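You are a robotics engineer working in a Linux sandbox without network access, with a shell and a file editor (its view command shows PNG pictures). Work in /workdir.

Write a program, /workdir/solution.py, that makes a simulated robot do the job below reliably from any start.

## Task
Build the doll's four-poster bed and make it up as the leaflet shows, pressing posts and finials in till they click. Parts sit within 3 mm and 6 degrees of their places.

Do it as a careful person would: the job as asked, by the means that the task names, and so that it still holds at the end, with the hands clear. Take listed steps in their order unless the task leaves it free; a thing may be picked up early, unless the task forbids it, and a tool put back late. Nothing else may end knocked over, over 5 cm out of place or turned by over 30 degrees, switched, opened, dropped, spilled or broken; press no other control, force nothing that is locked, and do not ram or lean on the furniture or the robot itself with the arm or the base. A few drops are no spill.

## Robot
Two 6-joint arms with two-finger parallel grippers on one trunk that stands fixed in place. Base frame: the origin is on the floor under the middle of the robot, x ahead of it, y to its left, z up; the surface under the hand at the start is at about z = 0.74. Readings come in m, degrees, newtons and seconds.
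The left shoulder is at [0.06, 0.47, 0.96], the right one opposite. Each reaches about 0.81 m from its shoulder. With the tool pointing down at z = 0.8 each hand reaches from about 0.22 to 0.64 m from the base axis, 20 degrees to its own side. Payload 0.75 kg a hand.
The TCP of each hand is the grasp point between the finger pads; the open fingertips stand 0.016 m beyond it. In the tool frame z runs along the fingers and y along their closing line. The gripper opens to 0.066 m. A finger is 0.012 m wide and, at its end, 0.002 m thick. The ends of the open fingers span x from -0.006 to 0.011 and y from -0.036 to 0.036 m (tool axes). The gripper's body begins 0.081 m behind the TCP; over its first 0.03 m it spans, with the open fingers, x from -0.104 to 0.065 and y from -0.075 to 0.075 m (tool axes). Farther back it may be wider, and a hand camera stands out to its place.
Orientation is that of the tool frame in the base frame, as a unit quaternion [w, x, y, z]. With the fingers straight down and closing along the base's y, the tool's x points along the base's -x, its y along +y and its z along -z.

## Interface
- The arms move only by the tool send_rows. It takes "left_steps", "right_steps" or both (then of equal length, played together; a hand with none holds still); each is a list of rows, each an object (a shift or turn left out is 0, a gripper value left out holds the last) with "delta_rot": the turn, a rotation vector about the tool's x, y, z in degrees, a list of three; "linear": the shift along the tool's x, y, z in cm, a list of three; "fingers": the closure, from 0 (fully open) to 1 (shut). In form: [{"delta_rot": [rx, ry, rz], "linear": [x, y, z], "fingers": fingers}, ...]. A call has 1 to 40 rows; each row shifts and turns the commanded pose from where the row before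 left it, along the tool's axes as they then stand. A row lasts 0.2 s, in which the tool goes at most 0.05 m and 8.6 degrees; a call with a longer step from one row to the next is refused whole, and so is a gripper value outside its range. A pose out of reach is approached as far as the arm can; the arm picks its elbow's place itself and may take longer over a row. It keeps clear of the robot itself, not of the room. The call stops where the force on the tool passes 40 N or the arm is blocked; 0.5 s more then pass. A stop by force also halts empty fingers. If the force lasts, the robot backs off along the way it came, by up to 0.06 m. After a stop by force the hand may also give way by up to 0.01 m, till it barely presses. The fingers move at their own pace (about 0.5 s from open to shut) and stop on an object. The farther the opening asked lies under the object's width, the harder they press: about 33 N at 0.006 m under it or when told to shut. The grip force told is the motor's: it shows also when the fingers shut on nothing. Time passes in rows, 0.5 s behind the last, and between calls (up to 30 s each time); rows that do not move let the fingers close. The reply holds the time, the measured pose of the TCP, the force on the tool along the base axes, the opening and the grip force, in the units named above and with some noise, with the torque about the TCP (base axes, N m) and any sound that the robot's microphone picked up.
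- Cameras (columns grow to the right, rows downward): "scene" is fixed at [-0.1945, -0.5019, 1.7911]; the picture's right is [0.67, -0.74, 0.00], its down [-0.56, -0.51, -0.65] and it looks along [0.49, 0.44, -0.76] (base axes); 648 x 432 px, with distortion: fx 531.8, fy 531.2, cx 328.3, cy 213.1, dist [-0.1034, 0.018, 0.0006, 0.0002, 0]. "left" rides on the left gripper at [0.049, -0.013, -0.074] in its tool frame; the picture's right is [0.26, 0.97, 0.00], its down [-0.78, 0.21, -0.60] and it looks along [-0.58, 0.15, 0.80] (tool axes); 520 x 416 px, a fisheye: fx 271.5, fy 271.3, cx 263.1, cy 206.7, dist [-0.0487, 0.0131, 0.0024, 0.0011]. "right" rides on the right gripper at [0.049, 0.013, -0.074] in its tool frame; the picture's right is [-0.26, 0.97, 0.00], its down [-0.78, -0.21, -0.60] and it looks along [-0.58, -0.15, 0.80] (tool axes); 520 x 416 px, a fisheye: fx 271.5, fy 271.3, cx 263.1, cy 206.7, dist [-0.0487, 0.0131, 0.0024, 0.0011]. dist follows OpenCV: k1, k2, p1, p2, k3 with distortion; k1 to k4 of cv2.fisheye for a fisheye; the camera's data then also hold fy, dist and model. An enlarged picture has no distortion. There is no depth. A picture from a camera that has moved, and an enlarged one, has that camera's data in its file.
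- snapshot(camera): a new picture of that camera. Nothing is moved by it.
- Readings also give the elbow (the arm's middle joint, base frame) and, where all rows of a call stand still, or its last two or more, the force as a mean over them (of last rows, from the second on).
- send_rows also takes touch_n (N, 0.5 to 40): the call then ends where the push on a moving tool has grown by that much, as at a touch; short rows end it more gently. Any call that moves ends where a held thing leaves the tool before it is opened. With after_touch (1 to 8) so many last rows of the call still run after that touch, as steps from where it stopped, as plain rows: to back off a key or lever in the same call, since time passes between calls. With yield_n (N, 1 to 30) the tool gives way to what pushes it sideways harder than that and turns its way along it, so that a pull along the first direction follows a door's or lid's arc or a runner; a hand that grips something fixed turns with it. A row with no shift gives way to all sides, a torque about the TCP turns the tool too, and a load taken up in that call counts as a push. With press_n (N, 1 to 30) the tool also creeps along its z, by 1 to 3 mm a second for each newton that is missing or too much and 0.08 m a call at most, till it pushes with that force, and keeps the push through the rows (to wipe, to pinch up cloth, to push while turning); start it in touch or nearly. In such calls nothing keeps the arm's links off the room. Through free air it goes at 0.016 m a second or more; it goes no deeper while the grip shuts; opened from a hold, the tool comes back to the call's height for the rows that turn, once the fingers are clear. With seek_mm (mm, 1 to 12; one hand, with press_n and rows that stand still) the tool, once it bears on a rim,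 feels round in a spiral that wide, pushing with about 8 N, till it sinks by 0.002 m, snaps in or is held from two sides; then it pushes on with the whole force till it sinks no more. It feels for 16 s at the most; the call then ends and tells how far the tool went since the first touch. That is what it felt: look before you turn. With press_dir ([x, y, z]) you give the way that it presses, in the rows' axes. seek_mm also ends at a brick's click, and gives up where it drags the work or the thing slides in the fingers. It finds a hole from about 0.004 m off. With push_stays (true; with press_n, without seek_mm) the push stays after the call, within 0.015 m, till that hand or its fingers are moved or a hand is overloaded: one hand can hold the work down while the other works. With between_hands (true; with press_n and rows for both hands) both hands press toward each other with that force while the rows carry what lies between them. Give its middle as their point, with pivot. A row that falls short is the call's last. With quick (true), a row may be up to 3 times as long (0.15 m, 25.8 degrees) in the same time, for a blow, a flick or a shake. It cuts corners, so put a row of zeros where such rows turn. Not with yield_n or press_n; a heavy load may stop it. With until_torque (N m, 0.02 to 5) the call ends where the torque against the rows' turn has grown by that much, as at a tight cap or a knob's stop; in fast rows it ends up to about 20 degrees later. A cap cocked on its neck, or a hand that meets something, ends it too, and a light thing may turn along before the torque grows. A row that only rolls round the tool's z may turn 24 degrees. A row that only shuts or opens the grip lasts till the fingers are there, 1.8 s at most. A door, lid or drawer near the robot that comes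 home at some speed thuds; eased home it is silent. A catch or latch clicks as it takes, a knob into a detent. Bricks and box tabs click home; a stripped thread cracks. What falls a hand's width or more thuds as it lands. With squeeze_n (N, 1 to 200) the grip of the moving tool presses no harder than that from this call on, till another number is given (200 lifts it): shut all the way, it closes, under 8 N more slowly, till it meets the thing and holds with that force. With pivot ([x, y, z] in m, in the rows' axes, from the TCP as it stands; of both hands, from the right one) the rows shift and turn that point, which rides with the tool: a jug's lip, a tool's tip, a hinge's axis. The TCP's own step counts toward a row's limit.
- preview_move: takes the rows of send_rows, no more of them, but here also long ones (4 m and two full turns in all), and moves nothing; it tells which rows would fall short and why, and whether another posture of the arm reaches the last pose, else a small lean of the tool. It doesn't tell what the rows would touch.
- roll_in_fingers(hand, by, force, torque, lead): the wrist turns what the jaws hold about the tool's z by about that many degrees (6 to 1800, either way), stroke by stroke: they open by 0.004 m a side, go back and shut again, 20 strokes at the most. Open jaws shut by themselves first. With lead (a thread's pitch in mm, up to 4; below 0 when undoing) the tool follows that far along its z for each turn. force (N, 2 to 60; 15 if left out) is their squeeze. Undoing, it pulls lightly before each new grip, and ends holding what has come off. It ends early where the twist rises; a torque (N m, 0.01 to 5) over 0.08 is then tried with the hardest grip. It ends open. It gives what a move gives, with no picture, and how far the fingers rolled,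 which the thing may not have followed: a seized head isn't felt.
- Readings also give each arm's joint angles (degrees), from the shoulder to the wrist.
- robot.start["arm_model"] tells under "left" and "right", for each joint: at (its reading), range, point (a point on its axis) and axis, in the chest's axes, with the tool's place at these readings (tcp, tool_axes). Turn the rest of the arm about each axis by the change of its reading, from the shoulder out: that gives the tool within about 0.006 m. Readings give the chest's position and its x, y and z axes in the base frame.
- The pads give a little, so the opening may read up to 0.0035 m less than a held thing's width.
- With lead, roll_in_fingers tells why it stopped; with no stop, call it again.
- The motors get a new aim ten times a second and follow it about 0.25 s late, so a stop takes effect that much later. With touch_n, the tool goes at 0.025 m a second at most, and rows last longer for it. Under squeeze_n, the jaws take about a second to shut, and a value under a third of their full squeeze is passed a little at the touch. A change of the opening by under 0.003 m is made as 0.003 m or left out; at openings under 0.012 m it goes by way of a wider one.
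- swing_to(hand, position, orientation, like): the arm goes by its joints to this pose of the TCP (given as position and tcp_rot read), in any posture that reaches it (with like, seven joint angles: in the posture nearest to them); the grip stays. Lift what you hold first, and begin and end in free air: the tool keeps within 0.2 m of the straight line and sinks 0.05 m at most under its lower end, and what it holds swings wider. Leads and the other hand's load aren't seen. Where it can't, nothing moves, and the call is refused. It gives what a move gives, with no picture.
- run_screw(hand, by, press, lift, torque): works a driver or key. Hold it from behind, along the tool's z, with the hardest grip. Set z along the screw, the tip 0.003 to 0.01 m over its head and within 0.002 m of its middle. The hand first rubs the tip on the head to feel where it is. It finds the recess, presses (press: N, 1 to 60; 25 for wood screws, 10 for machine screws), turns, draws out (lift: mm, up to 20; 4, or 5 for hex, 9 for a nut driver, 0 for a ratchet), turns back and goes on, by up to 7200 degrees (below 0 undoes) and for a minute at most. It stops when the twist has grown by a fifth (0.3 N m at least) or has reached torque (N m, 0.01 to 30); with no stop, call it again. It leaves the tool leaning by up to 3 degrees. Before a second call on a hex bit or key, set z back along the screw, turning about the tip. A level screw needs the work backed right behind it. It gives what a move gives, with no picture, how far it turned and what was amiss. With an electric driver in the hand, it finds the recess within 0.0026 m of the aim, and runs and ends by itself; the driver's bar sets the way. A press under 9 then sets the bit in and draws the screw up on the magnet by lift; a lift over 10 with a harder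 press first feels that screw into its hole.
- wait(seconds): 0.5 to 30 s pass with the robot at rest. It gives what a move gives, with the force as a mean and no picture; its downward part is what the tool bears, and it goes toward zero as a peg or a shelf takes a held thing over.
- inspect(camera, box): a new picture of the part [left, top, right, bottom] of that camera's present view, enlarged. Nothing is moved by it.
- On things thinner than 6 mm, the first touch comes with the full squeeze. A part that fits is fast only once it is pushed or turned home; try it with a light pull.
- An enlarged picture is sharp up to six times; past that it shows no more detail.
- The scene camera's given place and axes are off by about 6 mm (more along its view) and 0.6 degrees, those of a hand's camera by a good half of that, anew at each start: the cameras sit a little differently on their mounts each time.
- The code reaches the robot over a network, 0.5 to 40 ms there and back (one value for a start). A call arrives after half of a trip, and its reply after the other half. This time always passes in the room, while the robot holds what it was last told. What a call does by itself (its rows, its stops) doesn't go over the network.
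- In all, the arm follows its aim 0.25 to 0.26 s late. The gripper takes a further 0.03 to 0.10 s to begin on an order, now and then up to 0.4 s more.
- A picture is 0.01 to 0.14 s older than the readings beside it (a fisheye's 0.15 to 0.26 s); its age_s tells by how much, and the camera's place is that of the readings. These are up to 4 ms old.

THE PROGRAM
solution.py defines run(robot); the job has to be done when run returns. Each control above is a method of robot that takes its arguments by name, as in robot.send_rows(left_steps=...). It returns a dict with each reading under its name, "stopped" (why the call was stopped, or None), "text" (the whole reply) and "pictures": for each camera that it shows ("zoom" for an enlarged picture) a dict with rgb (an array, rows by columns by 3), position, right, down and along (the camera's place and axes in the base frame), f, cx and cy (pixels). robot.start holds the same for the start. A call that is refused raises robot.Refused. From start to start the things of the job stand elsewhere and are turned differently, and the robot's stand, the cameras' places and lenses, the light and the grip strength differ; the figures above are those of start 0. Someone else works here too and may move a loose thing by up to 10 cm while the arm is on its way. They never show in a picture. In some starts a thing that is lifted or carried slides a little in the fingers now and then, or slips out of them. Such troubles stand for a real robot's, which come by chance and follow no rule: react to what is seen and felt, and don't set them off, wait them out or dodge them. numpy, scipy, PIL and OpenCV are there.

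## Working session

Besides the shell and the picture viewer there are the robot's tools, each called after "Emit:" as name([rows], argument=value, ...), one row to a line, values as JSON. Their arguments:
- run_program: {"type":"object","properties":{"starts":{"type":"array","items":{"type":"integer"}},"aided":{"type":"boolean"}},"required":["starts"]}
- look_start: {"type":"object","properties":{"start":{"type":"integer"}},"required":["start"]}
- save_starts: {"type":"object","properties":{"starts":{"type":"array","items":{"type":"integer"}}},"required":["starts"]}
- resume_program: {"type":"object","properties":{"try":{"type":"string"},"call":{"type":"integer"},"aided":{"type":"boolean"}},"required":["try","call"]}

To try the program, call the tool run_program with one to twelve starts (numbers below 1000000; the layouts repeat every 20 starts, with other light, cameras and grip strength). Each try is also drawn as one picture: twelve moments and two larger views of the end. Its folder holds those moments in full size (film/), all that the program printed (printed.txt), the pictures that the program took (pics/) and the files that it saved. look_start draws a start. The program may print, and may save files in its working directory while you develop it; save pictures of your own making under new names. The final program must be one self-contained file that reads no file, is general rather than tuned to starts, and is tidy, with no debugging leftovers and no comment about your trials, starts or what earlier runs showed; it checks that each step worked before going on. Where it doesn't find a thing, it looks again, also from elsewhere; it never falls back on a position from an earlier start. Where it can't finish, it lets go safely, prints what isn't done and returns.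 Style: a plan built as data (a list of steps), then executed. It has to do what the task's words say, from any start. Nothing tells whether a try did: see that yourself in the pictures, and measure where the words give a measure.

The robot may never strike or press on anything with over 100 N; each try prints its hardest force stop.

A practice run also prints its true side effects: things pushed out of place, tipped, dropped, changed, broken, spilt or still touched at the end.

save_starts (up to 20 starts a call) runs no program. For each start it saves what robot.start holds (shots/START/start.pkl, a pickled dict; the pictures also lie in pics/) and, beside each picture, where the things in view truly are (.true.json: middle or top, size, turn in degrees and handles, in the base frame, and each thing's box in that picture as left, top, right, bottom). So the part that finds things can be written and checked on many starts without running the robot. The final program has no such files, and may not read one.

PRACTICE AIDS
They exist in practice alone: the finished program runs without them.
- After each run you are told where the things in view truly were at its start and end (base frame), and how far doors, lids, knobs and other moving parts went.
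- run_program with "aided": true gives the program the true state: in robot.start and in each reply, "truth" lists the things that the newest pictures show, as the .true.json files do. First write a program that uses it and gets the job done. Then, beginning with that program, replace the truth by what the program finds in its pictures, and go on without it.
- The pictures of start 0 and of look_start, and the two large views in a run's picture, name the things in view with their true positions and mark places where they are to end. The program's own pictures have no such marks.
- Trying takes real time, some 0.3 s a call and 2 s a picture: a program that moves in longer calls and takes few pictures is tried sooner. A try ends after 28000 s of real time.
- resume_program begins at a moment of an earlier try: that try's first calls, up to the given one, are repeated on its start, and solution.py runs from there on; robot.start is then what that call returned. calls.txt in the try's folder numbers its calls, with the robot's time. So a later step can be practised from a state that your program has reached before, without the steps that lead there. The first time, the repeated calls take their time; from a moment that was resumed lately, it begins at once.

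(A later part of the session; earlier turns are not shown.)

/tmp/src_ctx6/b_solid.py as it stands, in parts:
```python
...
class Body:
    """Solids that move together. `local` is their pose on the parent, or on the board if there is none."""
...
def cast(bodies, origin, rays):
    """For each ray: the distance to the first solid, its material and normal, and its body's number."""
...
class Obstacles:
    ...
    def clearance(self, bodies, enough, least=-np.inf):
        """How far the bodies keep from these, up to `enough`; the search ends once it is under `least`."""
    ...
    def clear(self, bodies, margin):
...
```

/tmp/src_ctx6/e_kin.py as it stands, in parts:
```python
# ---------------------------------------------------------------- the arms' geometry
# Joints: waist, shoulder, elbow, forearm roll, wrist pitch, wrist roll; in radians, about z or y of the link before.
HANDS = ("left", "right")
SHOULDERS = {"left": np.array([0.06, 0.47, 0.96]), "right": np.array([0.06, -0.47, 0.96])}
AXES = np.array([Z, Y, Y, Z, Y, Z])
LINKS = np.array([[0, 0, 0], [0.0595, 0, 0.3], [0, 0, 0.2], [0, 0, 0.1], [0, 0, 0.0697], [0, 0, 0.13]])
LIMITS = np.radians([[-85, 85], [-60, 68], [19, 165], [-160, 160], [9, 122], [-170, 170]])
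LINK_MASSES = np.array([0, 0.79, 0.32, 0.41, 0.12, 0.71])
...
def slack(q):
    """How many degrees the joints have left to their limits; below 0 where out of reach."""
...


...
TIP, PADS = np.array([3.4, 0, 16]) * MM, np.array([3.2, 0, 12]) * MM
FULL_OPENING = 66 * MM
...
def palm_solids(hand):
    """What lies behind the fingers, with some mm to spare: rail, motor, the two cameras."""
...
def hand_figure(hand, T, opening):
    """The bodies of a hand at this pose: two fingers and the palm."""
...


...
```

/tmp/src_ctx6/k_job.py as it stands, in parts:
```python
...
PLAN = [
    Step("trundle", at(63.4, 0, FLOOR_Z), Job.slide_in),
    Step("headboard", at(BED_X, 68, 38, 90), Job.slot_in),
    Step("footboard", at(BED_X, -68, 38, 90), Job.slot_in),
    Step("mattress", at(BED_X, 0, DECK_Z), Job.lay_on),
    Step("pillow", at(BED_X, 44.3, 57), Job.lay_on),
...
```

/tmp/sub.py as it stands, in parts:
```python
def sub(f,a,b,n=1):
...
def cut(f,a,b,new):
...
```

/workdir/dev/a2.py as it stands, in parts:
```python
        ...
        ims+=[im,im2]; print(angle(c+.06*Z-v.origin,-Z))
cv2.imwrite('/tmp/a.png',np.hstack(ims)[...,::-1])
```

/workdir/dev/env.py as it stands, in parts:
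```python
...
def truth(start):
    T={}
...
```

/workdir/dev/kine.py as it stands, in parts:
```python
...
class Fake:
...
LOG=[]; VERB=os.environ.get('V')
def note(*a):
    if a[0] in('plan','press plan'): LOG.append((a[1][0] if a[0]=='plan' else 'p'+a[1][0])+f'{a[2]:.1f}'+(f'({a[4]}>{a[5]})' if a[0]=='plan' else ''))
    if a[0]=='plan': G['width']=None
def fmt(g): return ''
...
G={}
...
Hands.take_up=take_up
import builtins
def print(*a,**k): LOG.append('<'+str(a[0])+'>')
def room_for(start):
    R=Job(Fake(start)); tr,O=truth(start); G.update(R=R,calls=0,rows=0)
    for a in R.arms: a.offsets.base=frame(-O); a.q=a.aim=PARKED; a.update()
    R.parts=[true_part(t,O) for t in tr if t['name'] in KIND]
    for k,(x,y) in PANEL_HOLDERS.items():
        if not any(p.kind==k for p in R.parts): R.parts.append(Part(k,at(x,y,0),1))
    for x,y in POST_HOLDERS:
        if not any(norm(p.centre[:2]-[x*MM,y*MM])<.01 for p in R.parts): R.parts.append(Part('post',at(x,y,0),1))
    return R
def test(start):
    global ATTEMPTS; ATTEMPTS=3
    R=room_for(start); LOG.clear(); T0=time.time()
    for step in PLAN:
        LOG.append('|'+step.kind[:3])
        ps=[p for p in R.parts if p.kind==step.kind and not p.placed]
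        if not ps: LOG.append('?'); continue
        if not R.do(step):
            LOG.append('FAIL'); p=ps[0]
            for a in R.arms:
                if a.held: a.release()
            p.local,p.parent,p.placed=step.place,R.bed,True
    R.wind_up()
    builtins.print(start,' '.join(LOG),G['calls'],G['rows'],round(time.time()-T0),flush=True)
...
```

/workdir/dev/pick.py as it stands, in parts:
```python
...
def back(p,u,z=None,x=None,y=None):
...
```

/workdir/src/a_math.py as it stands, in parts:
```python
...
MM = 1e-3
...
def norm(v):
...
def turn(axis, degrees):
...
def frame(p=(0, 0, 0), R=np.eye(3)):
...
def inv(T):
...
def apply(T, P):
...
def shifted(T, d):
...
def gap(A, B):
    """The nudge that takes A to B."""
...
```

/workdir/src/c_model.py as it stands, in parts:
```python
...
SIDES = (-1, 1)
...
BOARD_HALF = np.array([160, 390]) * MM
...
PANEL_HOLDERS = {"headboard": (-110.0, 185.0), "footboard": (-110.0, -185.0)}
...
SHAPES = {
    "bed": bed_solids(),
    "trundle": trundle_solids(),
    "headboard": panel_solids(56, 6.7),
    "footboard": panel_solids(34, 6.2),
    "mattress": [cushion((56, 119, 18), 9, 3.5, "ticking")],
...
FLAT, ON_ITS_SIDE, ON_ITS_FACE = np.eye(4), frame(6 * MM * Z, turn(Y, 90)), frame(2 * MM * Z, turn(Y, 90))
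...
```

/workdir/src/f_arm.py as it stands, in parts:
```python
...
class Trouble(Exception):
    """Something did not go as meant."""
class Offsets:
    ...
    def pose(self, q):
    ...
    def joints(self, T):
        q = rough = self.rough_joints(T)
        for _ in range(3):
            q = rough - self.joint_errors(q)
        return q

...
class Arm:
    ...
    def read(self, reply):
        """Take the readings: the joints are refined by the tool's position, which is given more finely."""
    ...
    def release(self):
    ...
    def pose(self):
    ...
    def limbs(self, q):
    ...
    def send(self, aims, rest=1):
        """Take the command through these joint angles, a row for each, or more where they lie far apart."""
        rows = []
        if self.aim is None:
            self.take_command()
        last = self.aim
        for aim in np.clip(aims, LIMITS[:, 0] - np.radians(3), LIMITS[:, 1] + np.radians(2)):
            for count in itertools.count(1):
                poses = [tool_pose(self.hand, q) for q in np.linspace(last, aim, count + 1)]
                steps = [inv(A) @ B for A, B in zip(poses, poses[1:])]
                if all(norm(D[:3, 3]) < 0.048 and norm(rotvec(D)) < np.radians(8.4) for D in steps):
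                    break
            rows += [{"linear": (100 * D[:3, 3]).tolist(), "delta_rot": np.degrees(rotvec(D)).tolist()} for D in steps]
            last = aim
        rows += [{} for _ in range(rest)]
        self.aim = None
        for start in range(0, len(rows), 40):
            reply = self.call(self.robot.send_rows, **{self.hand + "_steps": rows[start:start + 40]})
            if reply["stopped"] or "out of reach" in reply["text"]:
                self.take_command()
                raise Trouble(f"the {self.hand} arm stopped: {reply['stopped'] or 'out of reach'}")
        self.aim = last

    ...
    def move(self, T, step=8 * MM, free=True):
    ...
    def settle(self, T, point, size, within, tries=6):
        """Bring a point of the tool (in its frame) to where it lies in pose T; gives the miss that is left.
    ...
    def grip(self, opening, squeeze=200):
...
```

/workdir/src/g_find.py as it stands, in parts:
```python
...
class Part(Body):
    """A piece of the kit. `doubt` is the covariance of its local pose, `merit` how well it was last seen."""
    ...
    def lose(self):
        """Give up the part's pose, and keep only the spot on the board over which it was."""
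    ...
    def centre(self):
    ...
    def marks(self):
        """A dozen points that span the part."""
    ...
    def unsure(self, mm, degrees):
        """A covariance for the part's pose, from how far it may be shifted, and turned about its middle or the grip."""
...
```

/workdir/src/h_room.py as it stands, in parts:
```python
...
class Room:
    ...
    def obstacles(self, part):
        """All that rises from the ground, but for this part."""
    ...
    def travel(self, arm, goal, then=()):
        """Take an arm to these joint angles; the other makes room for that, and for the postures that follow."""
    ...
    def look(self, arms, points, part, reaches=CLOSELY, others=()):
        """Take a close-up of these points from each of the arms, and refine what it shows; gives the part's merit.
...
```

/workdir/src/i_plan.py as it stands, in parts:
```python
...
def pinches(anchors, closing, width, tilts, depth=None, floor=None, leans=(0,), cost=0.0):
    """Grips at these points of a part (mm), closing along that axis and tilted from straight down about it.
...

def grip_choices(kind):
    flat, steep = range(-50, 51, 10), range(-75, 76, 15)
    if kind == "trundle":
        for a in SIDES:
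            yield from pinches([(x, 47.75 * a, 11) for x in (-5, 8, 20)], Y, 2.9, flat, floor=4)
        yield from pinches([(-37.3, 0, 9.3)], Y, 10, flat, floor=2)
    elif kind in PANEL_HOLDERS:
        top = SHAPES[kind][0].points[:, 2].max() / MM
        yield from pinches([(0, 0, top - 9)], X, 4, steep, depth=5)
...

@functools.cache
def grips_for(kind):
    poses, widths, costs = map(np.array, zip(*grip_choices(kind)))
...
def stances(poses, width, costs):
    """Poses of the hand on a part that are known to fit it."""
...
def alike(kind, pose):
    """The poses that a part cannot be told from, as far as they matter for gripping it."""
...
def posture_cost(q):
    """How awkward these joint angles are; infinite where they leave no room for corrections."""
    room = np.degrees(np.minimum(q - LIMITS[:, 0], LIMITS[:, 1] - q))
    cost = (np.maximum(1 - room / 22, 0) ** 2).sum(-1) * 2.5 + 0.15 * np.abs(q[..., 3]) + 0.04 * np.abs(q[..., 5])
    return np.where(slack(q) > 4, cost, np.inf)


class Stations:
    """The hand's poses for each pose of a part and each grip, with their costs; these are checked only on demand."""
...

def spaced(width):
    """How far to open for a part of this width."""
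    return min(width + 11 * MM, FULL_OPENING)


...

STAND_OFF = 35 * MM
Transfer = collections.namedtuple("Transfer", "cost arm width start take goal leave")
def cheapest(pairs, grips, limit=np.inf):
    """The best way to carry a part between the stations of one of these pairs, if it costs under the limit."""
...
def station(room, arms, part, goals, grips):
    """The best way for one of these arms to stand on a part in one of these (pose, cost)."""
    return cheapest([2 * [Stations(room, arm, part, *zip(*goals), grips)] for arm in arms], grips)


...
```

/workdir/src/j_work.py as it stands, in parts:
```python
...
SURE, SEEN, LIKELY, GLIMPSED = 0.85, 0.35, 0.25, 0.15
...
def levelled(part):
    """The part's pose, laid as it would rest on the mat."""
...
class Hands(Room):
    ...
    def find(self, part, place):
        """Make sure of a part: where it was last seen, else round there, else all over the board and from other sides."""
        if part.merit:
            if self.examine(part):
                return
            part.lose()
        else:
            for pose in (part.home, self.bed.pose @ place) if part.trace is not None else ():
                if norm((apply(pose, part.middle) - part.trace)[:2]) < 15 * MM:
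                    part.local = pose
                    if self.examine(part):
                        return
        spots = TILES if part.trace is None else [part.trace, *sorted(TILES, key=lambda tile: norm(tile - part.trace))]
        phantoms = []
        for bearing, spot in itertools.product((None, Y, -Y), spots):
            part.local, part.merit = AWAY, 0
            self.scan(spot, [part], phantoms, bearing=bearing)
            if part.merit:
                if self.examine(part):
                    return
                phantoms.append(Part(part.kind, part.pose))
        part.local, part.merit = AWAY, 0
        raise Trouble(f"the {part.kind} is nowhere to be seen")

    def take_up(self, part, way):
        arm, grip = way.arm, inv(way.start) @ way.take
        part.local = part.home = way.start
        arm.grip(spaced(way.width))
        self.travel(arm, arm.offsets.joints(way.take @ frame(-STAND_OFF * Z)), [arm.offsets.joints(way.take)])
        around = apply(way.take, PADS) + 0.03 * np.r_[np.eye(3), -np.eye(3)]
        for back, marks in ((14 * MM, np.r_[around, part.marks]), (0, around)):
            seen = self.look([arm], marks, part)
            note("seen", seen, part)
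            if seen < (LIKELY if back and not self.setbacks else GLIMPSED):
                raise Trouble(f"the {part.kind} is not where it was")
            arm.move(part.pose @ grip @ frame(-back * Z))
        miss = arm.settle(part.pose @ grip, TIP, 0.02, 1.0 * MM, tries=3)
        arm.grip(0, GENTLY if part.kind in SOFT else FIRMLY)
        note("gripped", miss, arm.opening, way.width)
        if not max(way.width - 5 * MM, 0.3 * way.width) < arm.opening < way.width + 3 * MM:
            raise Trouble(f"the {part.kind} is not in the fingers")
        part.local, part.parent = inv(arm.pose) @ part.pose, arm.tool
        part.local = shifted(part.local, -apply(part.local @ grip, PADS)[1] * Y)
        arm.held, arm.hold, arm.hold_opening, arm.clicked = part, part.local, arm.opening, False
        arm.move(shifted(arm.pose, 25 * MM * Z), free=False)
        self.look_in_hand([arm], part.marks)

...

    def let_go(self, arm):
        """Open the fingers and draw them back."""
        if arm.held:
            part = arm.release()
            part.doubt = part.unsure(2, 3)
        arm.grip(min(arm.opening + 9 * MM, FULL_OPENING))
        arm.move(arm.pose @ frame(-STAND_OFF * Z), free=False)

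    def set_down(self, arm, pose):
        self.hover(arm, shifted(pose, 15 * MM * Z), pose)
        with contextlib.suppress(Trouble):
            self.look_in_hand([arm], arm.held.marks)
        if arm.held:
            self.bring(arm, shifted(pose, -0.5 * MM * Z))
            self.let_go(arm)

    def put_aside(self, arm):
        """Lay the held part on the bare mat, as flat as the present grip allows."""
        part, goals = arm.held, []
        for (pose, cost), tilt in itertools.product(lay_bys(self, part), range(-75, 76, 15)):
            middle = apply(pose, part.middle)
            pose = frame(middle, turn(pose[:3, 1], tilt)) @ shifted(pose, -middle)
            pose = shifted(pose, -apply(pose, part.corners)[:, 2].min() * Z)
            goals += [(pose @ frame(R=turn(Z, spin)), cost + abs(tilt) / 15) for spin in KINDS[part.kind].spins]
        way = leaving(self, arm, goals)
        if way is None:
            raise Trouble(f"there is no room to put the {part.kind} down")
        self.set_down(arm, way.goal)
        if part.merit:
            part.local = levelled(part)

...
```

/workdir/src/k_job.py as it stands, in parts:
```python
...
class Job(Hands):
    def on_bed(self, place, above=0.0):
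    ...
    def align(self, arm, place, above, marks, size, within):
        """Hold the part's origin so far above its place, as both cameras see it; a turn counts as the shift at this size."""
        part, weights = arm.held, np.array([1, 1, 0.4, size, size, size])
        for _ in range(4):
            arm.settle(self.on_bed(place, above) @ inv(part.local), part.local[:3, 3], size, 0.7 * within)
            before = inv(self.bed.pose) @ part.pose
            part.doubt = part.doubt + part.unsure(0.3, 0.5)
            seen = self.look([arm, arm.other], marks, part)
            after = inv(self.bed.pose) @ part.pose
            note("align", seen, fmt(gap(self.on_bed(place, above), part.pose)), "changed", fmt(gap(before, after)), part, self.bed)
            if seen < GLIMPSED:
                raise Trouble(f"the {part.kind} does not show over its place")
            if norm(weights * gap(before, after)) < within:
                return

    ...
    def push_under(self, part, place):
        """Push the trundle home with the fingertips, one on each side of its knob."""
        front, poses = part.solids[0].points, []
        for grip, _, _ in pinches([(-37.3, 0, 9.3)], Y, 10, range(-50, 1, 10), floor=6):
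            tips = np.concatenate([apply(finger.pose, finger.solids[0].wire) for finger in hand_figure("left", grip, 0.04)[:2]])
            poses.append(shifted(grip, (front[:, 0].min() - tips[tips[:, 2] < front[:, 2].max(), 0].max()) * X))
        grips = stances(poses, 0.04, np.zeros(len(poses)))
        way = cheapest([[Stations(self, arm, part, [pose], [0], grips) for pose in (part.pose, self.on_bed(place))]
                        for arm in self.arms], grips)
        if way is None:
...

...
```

```bash
sleep 330; tail -n +11 /tmp/kine.txt | cut -c1-900 | sed 's/<Trouble: no grip brings the [a-z]* to its place.> //g'; cd /workdir; export OMP_NUM_THREADS=1 OPENBLAS_NUM_THREADS=1; cat > /tmp/t.py <<'E'
__name__='x'
exec(open('/workdir/dev/kine.py').read())
print=builtins.print
for s in range(20):
  R=room_for(s); O=truth(s)[1]; out=[]
  for step in PLAN:
    if step.kind in('post','canopy','trundle','headboard','footboard','mattress','pillow','quilt') and False: pass
  todo=[]
  for step in PLAN[:12]:
    ps=[p for p in R.parts if p.kind==step.kind and not p.placed]
    for p in (ps if step.kind=='finial' else ps[:1]):
      if p.kind!='post':
        g=grips_for(p.kind); best=station(R,R.arms,p,[(x,0) for x in alike(p.kind,p.pose)],g)
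        if best is None or best.cost>3:
            ax=2 if p.kind=='finial' else 0
            out.append(f"{p.kind} {(p.centre*1e3).round()} dir{np.degrees(np.arctan2(p.pose[1,ax],p.pose[0,ax])):.0f} {best and round(best.cost/2,1)}")
    if step.kind!='finial' and ps: ps[0].local,ps[0].parent,ps[0].placed=step.place,R.bed,True
  print(s,O[:2],out)
E
python3 /tmp/t.py
```

```text
10 |tru r0.1(0>0) r1.8(30>30) |hea l1.1(45>45) |foo r0.5(30>30) |mat r4.6(21>25) |pil l3.9(20>28) |qui l0.4(20>20) r2.7(30>31) |pos r0.6(50>50) pr0.6 |pos r2.1(60>60) pl0.7 |pos r0.6(50>50) pr0.5 |pos r0.7(50>50) pl0.5 |can r1.3(40>40) |fin l0.9(30>30) r1.6(20>70) <Trouble: the right arm has no free way.> FAIL |fin l2.2(10>80) pl0.6 |fin r2.6(23>70) pr0.5 |fin r1.4(20>70) pl0.5 365 2536 96
12 |tru l0.2(0>0) l1.2(30>30) |hea l0.3(15>15) |foo r0.5(30>30) |mat l2.6(40>40) |pil l1.8(10>13) |qui l2.2(40>40) |pos r0.6(50>50) pr0.6 |pos r1.9(60>60) pl0.6 |pos r0.6(50>50) pr0.5 |pos r0.7(50>50) pl0.5 |can r1.2(20>20) |fin l1.6(32>60) pr0.5 |fin l1.4(41>50) pl0.5 |fin r1.5(0>90) pr0.5 |fin ? 329 2156 53
14 |tru l1.2(30>30) |hea l0.3(30>30) |foo l3.5(45>45) |mat l3.5(21>23) |pil l2.2(20>21) |qui l2.3(40>40) |pos r1.1(50>50) pl1.1 |pos r1.6(60>30) l1.6(0>90) pl0.5 |pos r0.6(50>50) pr0.6 |pos r3.7(60>60) pl0.5 |can r1.1(10>10) l0.5(30>30) |fin l1.6(30>60) pl0.8 |fin l2.0(16>80) pl0.5 |fin FAIL |fin r3.3(10>80) pl0.5 347 2329 76
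15 |tru r1.2(20>20) |hea l0.5(30>30) |foo r0.3(15>15) |mat l4.0(40>40) |pil l3.4(21>22) |qui l0.1(10>10) r1.6(20>20) |pos r0.6(50>50) pr0.5 |pos r0.8(50>50) pl0.6 |pos r0.5(50>50) pr0.5 |pos r0.6(50>50) pl0.5 |can r0.4(30>30) |fin l0.5(0>0) r1.2(20>70) pr0.5 |fin l1.3(20>70) pl0.5 |fin FAIL |fin r1.5(10>80) pl0.5 353 2410 102
16 |tru l0.2(0>0) l1.8(20>20) |hea l0.3(15>15) |foo r0.5(30>30) |mat l2.5(40>40) |pil l2.0(10>13) |qui l1.9(30>30) |pos r0.6(50>50) pr0.6 |pos r1.9(60>60) pl0.6 |pos r0.6(50>50) pr0.5 |pos r0.7(50>50) pl0.5 |can r1.2(20>20) |fin l1.5(16>10) r1.2(20>70) pr0.5 |fin l1.5(20>70) pl0.5 |fin r1.5(10>80) pr0.5 |fin ? 342 2196 69
18 |tru r4.1(50>50) |hea l2.4(45>45) |foo r1.1(45>45) |mat l1.2(30>30) r7.5(40>42) |pil FAIL |qui l0.7(30>30) r4.5(30>36) |pos r0.8(50>50) pr0.8 |pos r5.1(90>0) l2.7(30>60) pl1.8 |pos r0.6(50>50) pr0.6 |pos r1.2(50>50) pl0.6 |can r2.1(40>40) |fin l0.9(0>0) r1.9(30>60) pr0.6 |fin l2.4(16>80) pl1.3 |fin r1.4(0>90) pr0.5 |fin r1.7(20>70) pl0.6 385 2569 69
17 |tru l3.1(20>20) |hea l0.3(15>15) |foo r0.5(30>30) |mat l2.5(40>40) |pil l1.8(10>13) |qui l1.5(40>40) |pos r0.6(50>50) pr0.6 |pos r1.9(60>60) pl0.6 |pos r0.6(50>50) pr0.5 |pos r0.7(50>50) pl0.5 |can r1.2(20>20) |fin l0.6(0>0) r1.2(20>70) pr0.5 |fin l1.3(20>70) pl0.5 |fin r2.6(16>80) pr0.5 |fin r1.4(20>70) pl0.5 354 2226 87
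19 |tru r2.8(30>30) |hea l1.1(45>45) |foo r0.5(30>30) |mat l5.7(40>42) |pil l4.0(20>28) |qui FAIL |pos r0.6(50>50) pr0.6 |pos r2.1(60>60) pl0.7 |pos r0.6(50>50) pr0.5 |pos r0.7(50>50) pl0.5 |can r1.2(40>40) |fin l1.5(16>10) r1.5(20>70) pr0.5 |fin r0.9(10>10) l1.3(20>70) pl0.6 |fin r1.5(0>90) pr0.5 |fin r1.7(30>60) pl0.5 361 2483 84
0 [0.5  0.07] ['finial [-44. -90.   6.] dir33 2.6']
1 [0.45 0.02] []
2 [ 0.45 -0.03] ['finial [  68. -231.    6.] dir60 None']
3 [0.45 0.02] []
4 [0.5  0.02] ['finial [-123. -138.    6.] dir-149 None', 'finial [ -91. -268.    6.] dir-103 None']
5 [ 0.5  -0.03] []
6 [0.5  0.02] ['quilt [123. 180.   5.] dir167 None', 'finial [ 126. -339.    6.] dir-99 2.1']
7 [ 0.45 -0.08] ['finial [ 29. 399.  -3.] dir-151 None']
8 [0.5  0.02] ['quilt [128. 180.   5.] dir0 None']
9 [0.45 0.02] []
10 [ 0.5  -0.03] ['finial [  97. -126.    6.] dir-158 1.7']
11 [0.5  0.07] ['finial [ 144. -201.    6.] dir-124 2.0']
12 [0.45 0.02] []
13 [ 0.55 -0.08] ['quilt [ 92. 373.   5.] dir-26 None']
14 [0.5  0.07] ['finial [ 143. -244.    6.] dir123 None']
15 [ 0.45 -0.03] ['finial [ -45. -395.   -3.] dir-118 None']
16 [0.45 0.02] []
17 [0.45 0.02] ['finial [ 122. -171.    6.] dir162 1.5']
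18 [ 0.55 -0.03] []
19 [ 0.5  -0.03] ['quilt [ 91. 153.   5.] dir96 None']
```

```bash
cd /workdir; export OMP_NUM_THREADS=1 OPENBLAS_NUM_THREADS=1; cat > /tmp/t.py <<'E'
__name__='x'
exec(open('/workdir/dev/kine.py').read())
print=builtins.print
ims=[]
for s in range(20):
  R=room_for(s); O=truth(s)[1]
  im=np.full((230,420,3),255,np.uint8)
  def px(P): return np.c_[210-P[:,1]*480,115-P[:,0]*480]
  for b,col in [(Body(R.board.solids[1:]),(225,225,225)),(R.bed,(150,190,220))]+[(p,dict(quilt=(180,120,255),mattress=(255,160,100),pillow=(100,200,100),finial=(0,0,220),trundle=(60,120,180),canopy=(40,40,120)).get(p.kind,(0,0,0))) for p in R.parts]:
    for k,so in enumerate(b.solids): cv2.fillConvexPoly(im,cv2.convexHull((px(apply(b.pose,so.points))*16).astype(np.int32)),col if k==0 or isinstance(b,Part) else (150,190,220),cv2.LINE_AA,4)
  for h in HANDS: cv2.circle(im,tuple(px((SHOULDERS[h]-O)[None])[0].astype(int)),int(.59*480),(0,150,0),1)
  cv2.putText(im,str(s),(2,14),0,.5,(0,0,0)); ims.append(im)
cv2.imwrite('/tmp/a.png',np.vstack([np.hstack(ims[i:i+4]) for i in range(0,20,4)]))
E
python3 /tmp/t.py
```

```text
(no output)
```

View /tmp/a.png

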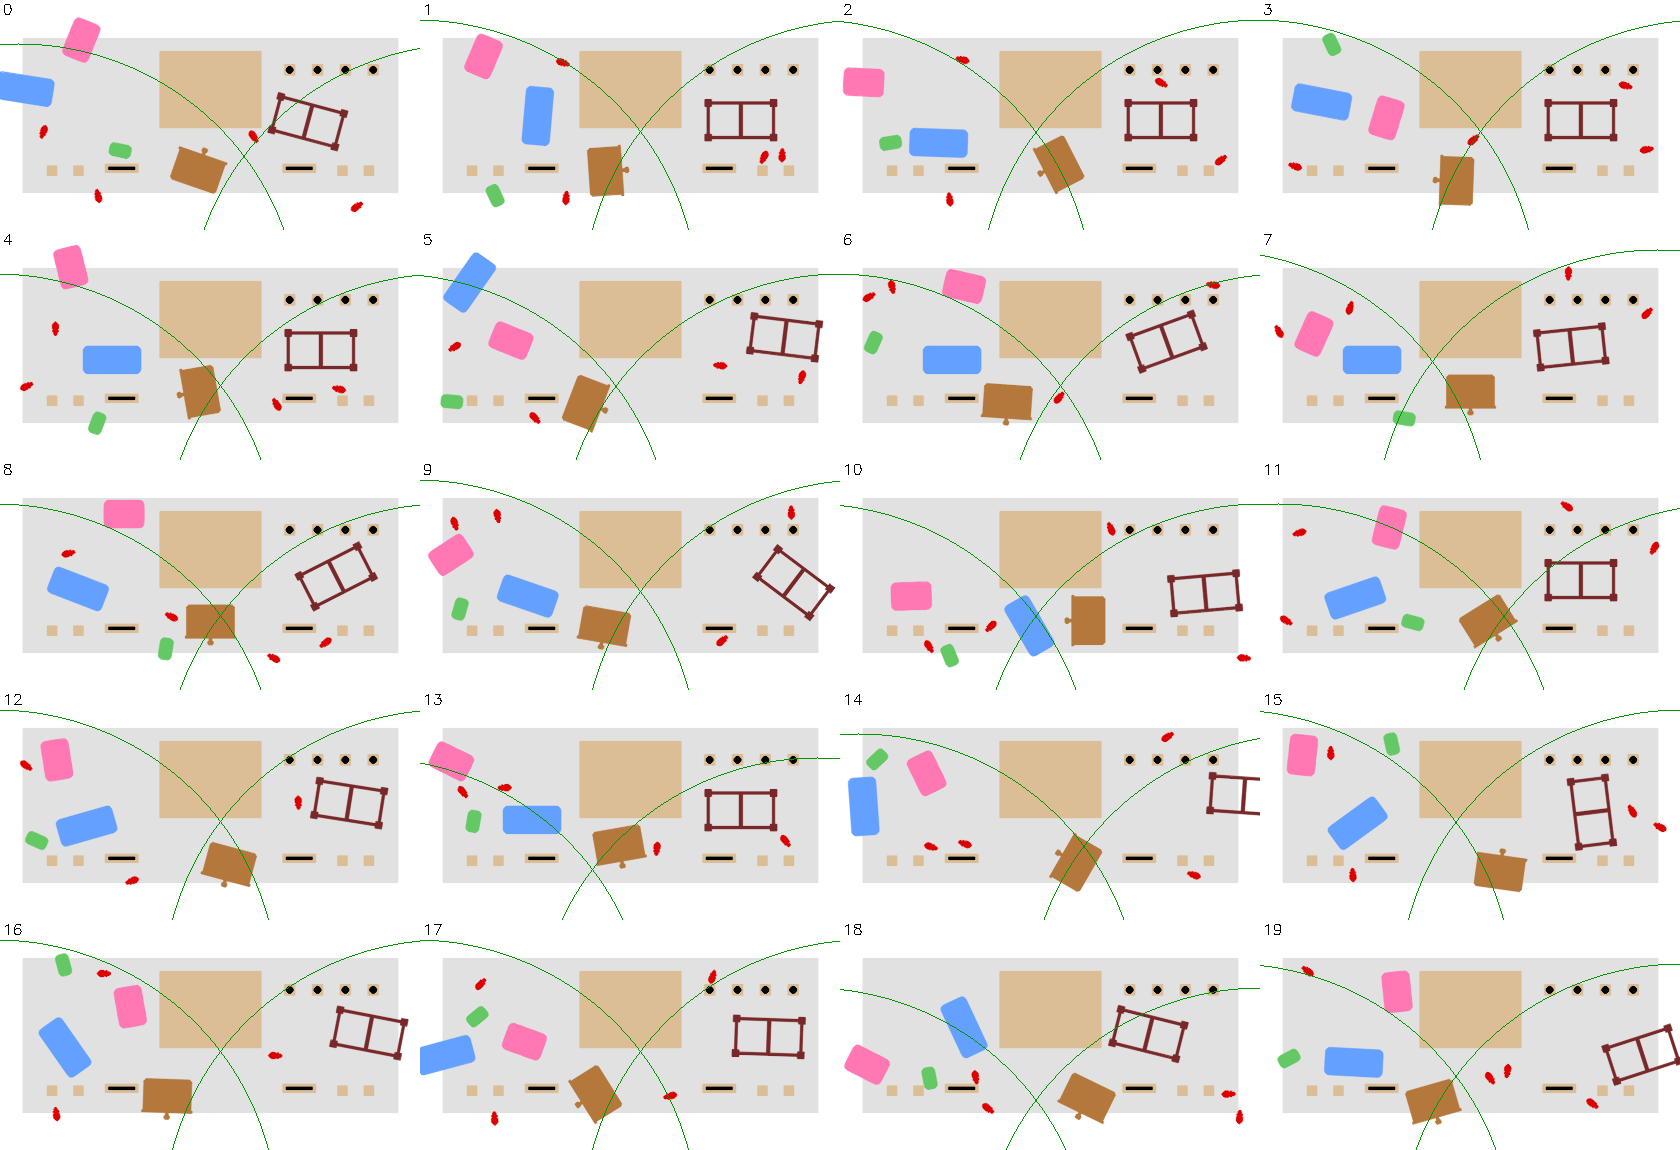

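```bash
cd /workdir; cat > /tmp/e3.py <<'E'
exec(open('/tmp/sub.py').read())
sub('src/e_kin.py','''LIMITS = np.radians([[-85, 85], [-60, 68], [19, 165], [-160, 160], [9, 122], [-170, 170]])''',
'''RANGES = np.radians([[-90, 90], [-65, 69.7], [16, 168], [-165, 165], [6, 124], [-173, 173]])
LIMITS = np.radians([[-85, 85], [-60, 72], [19, 165], [-160, 160], [9, 122], [-170, 170]])''')
sub('src/e_kin.py','''of the link before.
''','''of the link before.
# Commands keep within RANGES. Postures are planned some degrees inside LIMITS; the shoulder sags past its command.
''')
sub('src/f_arm.py','np.clip(aims, LIMITS[:, 0] - np.radians(3), LIMITS[:, 1] + np.radians(2))','np.clip(aims, *RANGES.T)')
cut('src/i_plan.py','def grip_choices','@functools.cache\ndef grips_for','''def lying(rest, grips):
    """Grips that were given for a part as it lies in this pose, in the part's own frame."""
    return [(inv(rest) @ pose, width, cost) for pose, width, cost in grips]


def grip_choices(kind):
    flat, steep = range(-50, 51, 10), range(-75, 76, 15)
    if kind == "trundle":
        for a in SIDES:
            yield from pinches([(x, 47.75 * a, 11) for x in (-5, 8, 20)], Y, 2.9, flat, floor=4)
        yield from pinches([(-37.3, 0, 9.3)], Y, 10, range(-60, 51, 10), floor=2)
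    elif kind in PANEL_HOLDERS:
        top = SHAPES[kind][0].points[:, 2].max() / MM
        yield from pinches([(0, 0, top - 9)], X, 4, steep, depth=5)
        yield from pinches([(0, y, top - 12) for y in (-14, 14)], X, 4, steep, depth=4, cost=0.3)
        yield from pinches([(0, y, top - 10) for y in (-21, 21)], X, 4, [-75, -65, -55, 55, 65, 75], depth=3, cost=1.2)
        yield from lying(ON_ITS_FACE, pinches([(top - 13, 0, 2)], Y, 53.6, range(-60, 61, 10), floor=0.4, cost=1.5))
    elif kind == "mattress":
        for y in (0, -15, 15, -30, 30):
            yield from pinches([(0, y, 12)], X, 56, flat, floor=7, leans=(0, -5, 5), cost=abs(y) / 40)
        yield from pinches([(0, y, 9) for y in (-25, 0, 25)], X, 56, flat[1::2], floor=2, leans=(-9, 9), cost=0.5)
    elif kind == "quilt":
        for y in (0, -12, 12, -24, 24):
            yield from pinches([(0, y, 4.5)], X, 56, flat, floor=0.8, cost=abs(y) / 40)
    elif kind == "pillow":
        yield from pinches([(0, 0, 6)], X, 44, range(-60, 61, 10), floor=1.2, leans=(0, -5, 5))
        yield from pinches([(x, 0, 6) for x in (0, -8, 8)], Y, 26, range(-60, 61, 10), floor=1.2, leans=(0, -8, 8))
    elif kind == "canopy":
        yield from pinches([(x, 0, 10) for x in (-12, 0, 12)], Y, 5.8, range(-60, 61, 10), floor=2)
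        for a in SIDES:
            yield from pinches([(36 * a, y, 10) for y in (-45, -20, 20, 45)], X, 3.8, flat, floor=2, cost=0.8)
            yield from pinches([(x, 68 * a, 10) for x in (-10, 10)], Y, 3.8, flat, floor=2, cost=1.2)
    elif kind == "post":
        for depth, cost in ((8, 0), (3, 0.6)):
            yield from pinches([(0, 0, z) for z in (88, 74)], Y, 10, range(-50, -101, -10), depth, cost=cost)
        yield from lying(ON_ITS_SIDE, pinches([(33, 0, 6)], Y, 11.8, flat[::2], floor=1.5, cost=1))
    else:
        for depth in (5, 3.5, 2, 1):
            yield from pinches([(0, 0, 17.5)], Y, 11.8, range(-20, -101, -10), depth, cost=(5 - depth) / 4)
        for x, closing, width, cost in ((17, Y, 11.8, 0.8), (8.5, Y, 10.8, 1.4), (1.2, Y, 6, 2), (13.1, X, 26.3, 1.6)):
            yield from lying(ON_ITS_SIDE, pinches([(x, 0, 6)], closing, width, range(-45, 46, 15), floor=1.5, cost=cost))
        yield from lying(ON_ITS_SIDE, pinches([(17, 0, 6)], Y, 11.8, range(-30, 31, 15), floor=1.5, leans=(-14, 14)))


''')
sub('src/i_plan.py','''    return np.where(slack(q) > 4, cost, np.inf)''','''    return np.where(slack(q) > 4, cost + 0.5 * np.maximum(8 - slack(q), 0), np.inf)''')
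cut('src/i_plan.py','def spaced(','STAND_OFF = 35','''def room_to_open(arm, T, width, ground, others):
    """How wide the fingers can open at this pose, on a part of this width: the more the better; None if not at all."""
    for margin, spare in np.array([(11, 2), (8, 1.5), (6, 1), (4.5, 0.5)]) * MM:
        opening = min(width + margin, FULL_OPENING) if width else 0
        fingers = hand_figure(arm.hand, T, opening)[:2]
        if ground.clear(fingers, 0.2 * MM) and others.clear(fingers, spare):
            return opening
    return None


def crowding(arm, T, width, ground, others):
    """A cost for how near the hand, shut on the part or open, comes to things at this pose and on its ways there and away."""
    wide = room_to_open(arm, T, width, ground, others)
    if wide is None or not ground.clear([Body(palm_solids(arm.hand), T)], 4 * MM):
        return np.inf
    least = 6 * MM
    for shift, opening in [(0 * Z, wide), (0 * Z, width), (0.025 * Z, width), (-0.018 * T[:3, 2], wide), (-STAND_OFF * T[:3, 2], wide)]:
        q = arm.offsets.joints(shifted(T, shift))
        figure = hand_figure(arm.hand, shifted(T, shift), opening)
        least = others.clearance(figure[:2], least, 0.5 * MM)
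        if least < 0.5 * MM or slack(q) < 1:
            return np.inf
        least = others.clearance(figure[2:] + arm.limbs(q), least + 3 * MM, 3.5 * MM) - 3 * MM
    tight = max(1 - (wide - width) / (10 * MM), 0) if width else 0
    return np.inf if least < 0.5 * MM else 1.2 * (1 - least / (6 * MM)) ** 2 + 2 * tight


''')
sub('src/i_plan.py','''    return cheapest([2 * [Stations(room, arm, part, *zip(*goals), grips)] for arm in arms], grips)
''','''    way = cheapest([2 * [Stations(room, arm, part, *zip(*goals), grips)] for arm in arms], grips._replace(costs=2 * grips.costs))
    return way and way._replace(cost=way.cost / 2)
''')
open('/workdir/src/i_plan.py','a').write('''

def fingertip_stances(grips, opening, height):
    """The hand's poses, each moved along x till what is under this height of it just touches the plane x = 0."""
    poses = []
    for pose in grips:
        tips = np.concatenate([apply(finger.pose, finger.solids[0].wire) for finger in hand_figure("left", pose, opening)[:2]])
        poses.append(shifted(pose, -tips[tips[:, 2] < height, 0].max() * X))
    return poses


def pushes(part):
    """Pushes at the side of a lying part: the frames in which each begins and ends, and the poses that the part goes through."""
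    floor, radius = part.marks[:, 2].min(), norm((part.marks - part.centre)[:, :2]).max()
    for yaw, offset in itertools.product(range(0, 360, 15), np.linspace(-0.7, 0.7, 9)):
        R = turn(Z, yaw)
        origin = part.centre + R @ [-radius - MM, offset * radius, 0]
        (depth,), _, (normal,), _ = cast([part], origin, R.T[:1])
        if normal @ R[:, 0] < -0.9:
            start = frame(np.r_[(origin + depth * R[:, 0])[:2], floor], R)
            touch, step, poses = start[:3, 3], 10 * MM * R[:, 0], [part.pose]
            for _ in range(5):
                lever = (touch - apply(poses[-1], part.middle)) * [1, 1, 0]
                swing = np.degrees(np.cross(lever, step)[2] / (lever @ lever + (0.55 * radius) ** 2))
                poses, touch = [*poses, frame(touch + step, turn(Z, swing)) @ shifted(poses[-1], -touch)], touch + step
                yield shifted(start, -0.8 * step), frame(touch, R), poses


def nudging(room, part):
    """A push that makes an awkward part easy to take, and the pose that it leads to; None where none is needed or helps."""
    grips, others = grips_for(part.kind), room.obstacles(part)

    def taking(pose):
        way = station(room, room.arms, part, [(like, 0) for like in alike(part.kind, pose)], grips)
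        return way.cost if way else np.inf

    limit = min(taking(part.pose) - 1.5, 4)
    if limit < 3 or part.centre[2] > 12 * MM:
        return None
    hands = [frame(R=turn(Z, yaw)) @ pose for yaw in range(-90, 91, 30)
             for pose, _, _ in pinches([(0, 0, 5)], Y, 0, range(-45, 1, 15), floor=2)]
    tips = stances(fingertip_stances(hands, 0, np.ptp(part.marks[:, 2])), 0, np.zeros(len(hands)))
    options, least = list(pushes(part)), others.clearance([part], 3 * MM) - MM
    ends = [alike(part.kind, poses[-1])[0] for _, _, poses in options]
    costs = np.min([(Stations(room, arm, part, ends, 0, grips).cost + grips.costs).min(1) for arm in room.arms], 0)
    for k in np.argsort(costs + [0.15 * len(poses) for _, _, poses in options])[:300]:
        start, end, poses = options[k]
        inside = (np.abs(apply(poses[-1], part.middle)[:2]) < np.maximum(BOARD_HALF - 0.02, np.abs(part.centre[:2]))).all()
        if costs[k] < limit and inside and all(others.clear([Body(part.solids, pose)], least) for pose in poses[1:]):
            way = cheapest([[Stations(room, arm, part, [pose], 0, tips) for pose in (start, end)] for arm in room.arms], tips, 5)
            if way and taking(poses[-1]) < limit:
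                return way, poses[-1]
    return None
''')
sub('src/j_work.py','''        arm.grip(spaced(way.width))
''','''        arm.grip(room_to_open(arm, way.take, way.width, self.ground, self.obstacles(part)))
''')
cut('src/j_work.py','    def let_go(','    def set_down','''    def let_go(self, arm):
        """Open the fingers and draw them back."""
        opening = arm.opening + 6 * MM
        if arm.held:
            part = arm.release()
            part.doubt = part.unsure(2, 3)
            opening = room_to_open(arm, shifted(arm.pose, MM * Z), arm.opening, self.ground, self.obstacles(part)) or opening
        arm.grip(opening)
        arm.move(arm.pose @ frame(-STAND_OFF * Z), free=False)

    def nudge(self, part, way, outcome):
        """Push a part along the mat with the shut fingertips."""
        arm = way.arm
        arm.grip(0)
        self.travel(arm, arm.offsets.joints(way.take @ frame(-STAND_OFF * Z)), [arm.offsets.joints(way.leave)])
        if self.look([arm], part.marks, part) < GLIMPSED:
            raise Trouble(f"the {part.kind} is not where it was")
        arm.move(way.take)
        arm.settle(way.take, TIP, 0.01, 1.0 * MM, tries=2)
        arm.move(way.leave, 3 * MM, free=False)
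        part.local = outcome
        part.lose()
        arm.move(shifted(way.leave, 0.02 * Z - 4 * MM * way.goal[:3, 0]) @ frame(-STAND_OFF * Z), free=False)

''')
sub('src/j_work.py','''        if part.merit:
            part.local = levelled(part)
''','''        if part.merit:
            part.lose()
''')
sub('src/j_work.py','''        for _ in range(3):
            self.find(part, place)
''','''        for _ in range(4):
            self.find(part, place)
            push = nudging(self, part)
            if push:
                note("nudge", push[0].arm.hand, float(push[0].cost), fmt(gap(part.pose, push[1])), fmt(gap(push[0].take, push[0].leave)))
                self.nudge(part, *push)
                continue
''')
cut('src/k_job.py','        front, poses = part.solids[0]','        if way is None:\n            raise Trouble("no hand can push','''        hands = [pose for pose, _, _ in pinches([(0, 0, 9.3)], Y, 10, range(-60, 1, 10), floor=6)]
        front = part.solids[0].points
        poses = [shifted(pose, front[:, 0].min() * X) for pose in fingertip_stances(hands, 0.035, front[:, 2].max())]
        grips = stances(poses, 0.035, np.zeros(len(poses)))
        way = cheapest([[Stations(self, arm, part, [pose], 0, grips) for pose in (part.pose, self.on_bed(place))]
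                        for arm in self.arms], grips)
''')
sub('dev/kine.py',"    if a[0]=='plan': G['width']=None","    if a[0]=='nudge': LOG.append(f'NUDGE{a[1][0]}{a[2]:.1f}')")
sub('dev/kine.py',"import builtins","""def lose(s): pass
Part.lose=lose
import builtins""")
sub('dev/kine.py',"a.offsets.base=frame(-O); a.q","""
        if start>=20:
            r=np.random.default_rng(start*2+(a.hand=='left')); w=r.normal(size=3)*np.radians(2.3); a.offsets.state[39:42]=w; a.offsets.state[36:39]=r.normal(size=3)*.003
        a.offsets.base=frame(-O); a.q""")
sub('dev/kine.py',"Fake(start))","Fake(start%20))")
sub('dev/kine.py',"LOG.append('<'+str(a[0])+'>')","LOG.append('<'+str(a[0])[9:45]+'>')")
sub('dev/kine.py',"ATTEMPTS=3","ATTEMPTS=2")
E
python3 /tmp/e3.py; export OMP_NUM_THREADS=1 OPENBLAS_NUM_THREADS=1; timeout 570 python3 dev/kine.py 2 4 6 7 13 14 18 10
```

```text
4 |tru l2.7(30>30) |hea l0.3(30>30) |foo r0.9(45>45) |mat l3.8(40>40) |pil l2.9(20>21) |qui l2.7(40>41) |pos r0.6(50>50) pr0.3 |pos r1.5(60>30) l1.5(0>90) pl0.3 |pos r0.6(50>50) pr0.3 |pos r0.9(50>50) pl0.3 |can r1.7(40>40) |fin l1.8(32>60) pr0.3 |fin l1.9(10>80) pl0.3 |fin r3.1(23>70) pr0.3 |fin r3.7(16>80) pl0.3 355 2330 87
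2 |tru r1.4(10>10) |hea l0.3(30>30) |foo r0.2(15>15) |mat l3.2(40>40) |pil l2.7(20>21) |qui l2.2(40>40) |pos r0.6(50>50) pr0.3 |pos r0.6(50>50) pl0.3 |pos r0.5(50>50) pr0.2 |pos r0.5(50>50) pl0.2 |can r0.3(30>30) |fin l0.4(0>0) r1.2(20>70) pr0.3 |fin l2.2(16>80) pl0.3 |fin r1.8(0>0) r1.1(20>70) pr0.2 |fin r1.4(20>70) pl0.2 368 2375 113
6 |tru l2.3(30>30) |hea l0.3(30>30) |foo r0.9(45>45) |mat l3.9(40>40) |pil l2.9(20>21) |qui NUDGEl1.7 l2.7(40>41) |pos r0.6(50>50) pr0.3 |pos r1.4(60>30) l1.3(10>80) pl0.3 |pos r0.6(50>50) pr0.3 |pos r0.9(50>50) pl0.3 |can r1.7(40>40) |fin l0.9(10>10) r1.3(20>70) pr0.3 |fin l1.3(20>70) pl0.3 |fin l1.2(20>70) pr0.3 |fin r3.0(20>70) pl0.3 378 2523 96
7 |tru r0.7(10>10) |hea r0.7(45>45) |foo r0.1(0>0) |mat l0.4(20>20) r1.9(21>20) |pil r2.7(20>20) |qui l0.1(10>10) r0.8(10>10) |pos r0.6(50>50) pr0.2 |pos r0.6(50>50) pl0.3 |pos r0.5(50>50) pr0.2 |pos r0.5(50>50) pl0.3 |can r0.2(10>10) |fin l0.7(10>10) r1.4(20>70) pr0.2 |fin <no grip brings the finial to its pla> <no grip brings the finial to its pla> FAIL |fin r2.5(0>90) pr0.2 |fin r1.3(20>70) pl0.3 361 2458 148
13 |tru r1.2(40>40) |hea r4.1(55>55) |foo r0.5(30>30) |mat l1.1(30>30) r4.8(21>25) |pil l0.4(20>20) r5.0(40>44) |qui NUDGEl0.4 l0.8(40>40) r3.0(30>32) |pos r0.6(50>50) pr0.3 |pos r2.2(60>60) pr0.9 |pos r0.6(50>50) pr0.3 |pos r0.6(50>50) pr0.3 |can r1.4(40>40) |fin l1.2(30>30) r1.3(20>70) pr0.3 |fin l3.5(16>80) pr0.7 |fin r1.4(0>90) pr0.2 |fin r1.7(30>60) pl0.3 399 2651 82
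14 |tru l1.0(30>30) |hea l0.2(15>15) |foo l2.5(45>45) |mat l2.8(30>30) |pil l1.8(10>13) |qui l1.9(40>40) |pos r0.8(50>50) pl0.3 |pos r1.4(70>20) l1.4(0>90) pl0.3 |pos r0.6(50>50) pl0.3 |pos r3.0(60>60) pl0.2 |can r1.0(10>10) l0.4(30>30) |fin l1.5(30>60) pl0.3 |fin l2.0(16>80) pl0.3 |fin r2.4(27>15) l1.2(20>70) pr0.3 |fin r2.8(16>80) pl0.2 383 2599 75
18 |tru r3.4(50>50) |hea l1.8(45>45) |foo r0.8(45>45) |mat l0.7(30>30) r7.0(40>42) |pil l0.0(0>0) l0.0(0>0) l0.0(0>0) l0.0(0>0) <the pillow cannot be taken the right> <no grip brings the pillow to its pla> FAIL |qui l0.5(30>30) r3.8(30>36) |pos r0.6(50>50) pr0.3 |pos r3.7(80>10) l2.0(30>60) pl0.5 |pos r0.6(50>50) pr0.3 |pos r0.8(50>50) pl0.3 |can r1.9(40>40) |fin l0.6(0>0) r1.6(20>70) pr0.3 |fin l2.0(16>80) pl0.4 |fin r1.4(0>90) pr0.3 |fin r1.5(20>70) pl0.3 433 2804 74
10 |tru r0.1(0>0) r1.3(30>30) |hea l0.8(45>45) |foo r0.4(30>30) |mat r4.1(21>25) |pil l0.2(10>10) r4.0(40>42) |qui l3.8(40>43) |pos r0.6(50>50) pr0.3 |pos r1.7(60>60) pl0.3 |pos r0.6(50>50) pr0.3 |pos r0.6(50>50) pl0.3 |can r1.2(30>30) |fin l0.8(20>20) r1.3(20>70) pr0.3 |fin l2.0(10>80) pl0.3 |fin r2.6(23>70) pr0.3 |fin r1.4(20>70) pl0.3 383 2562 80
```

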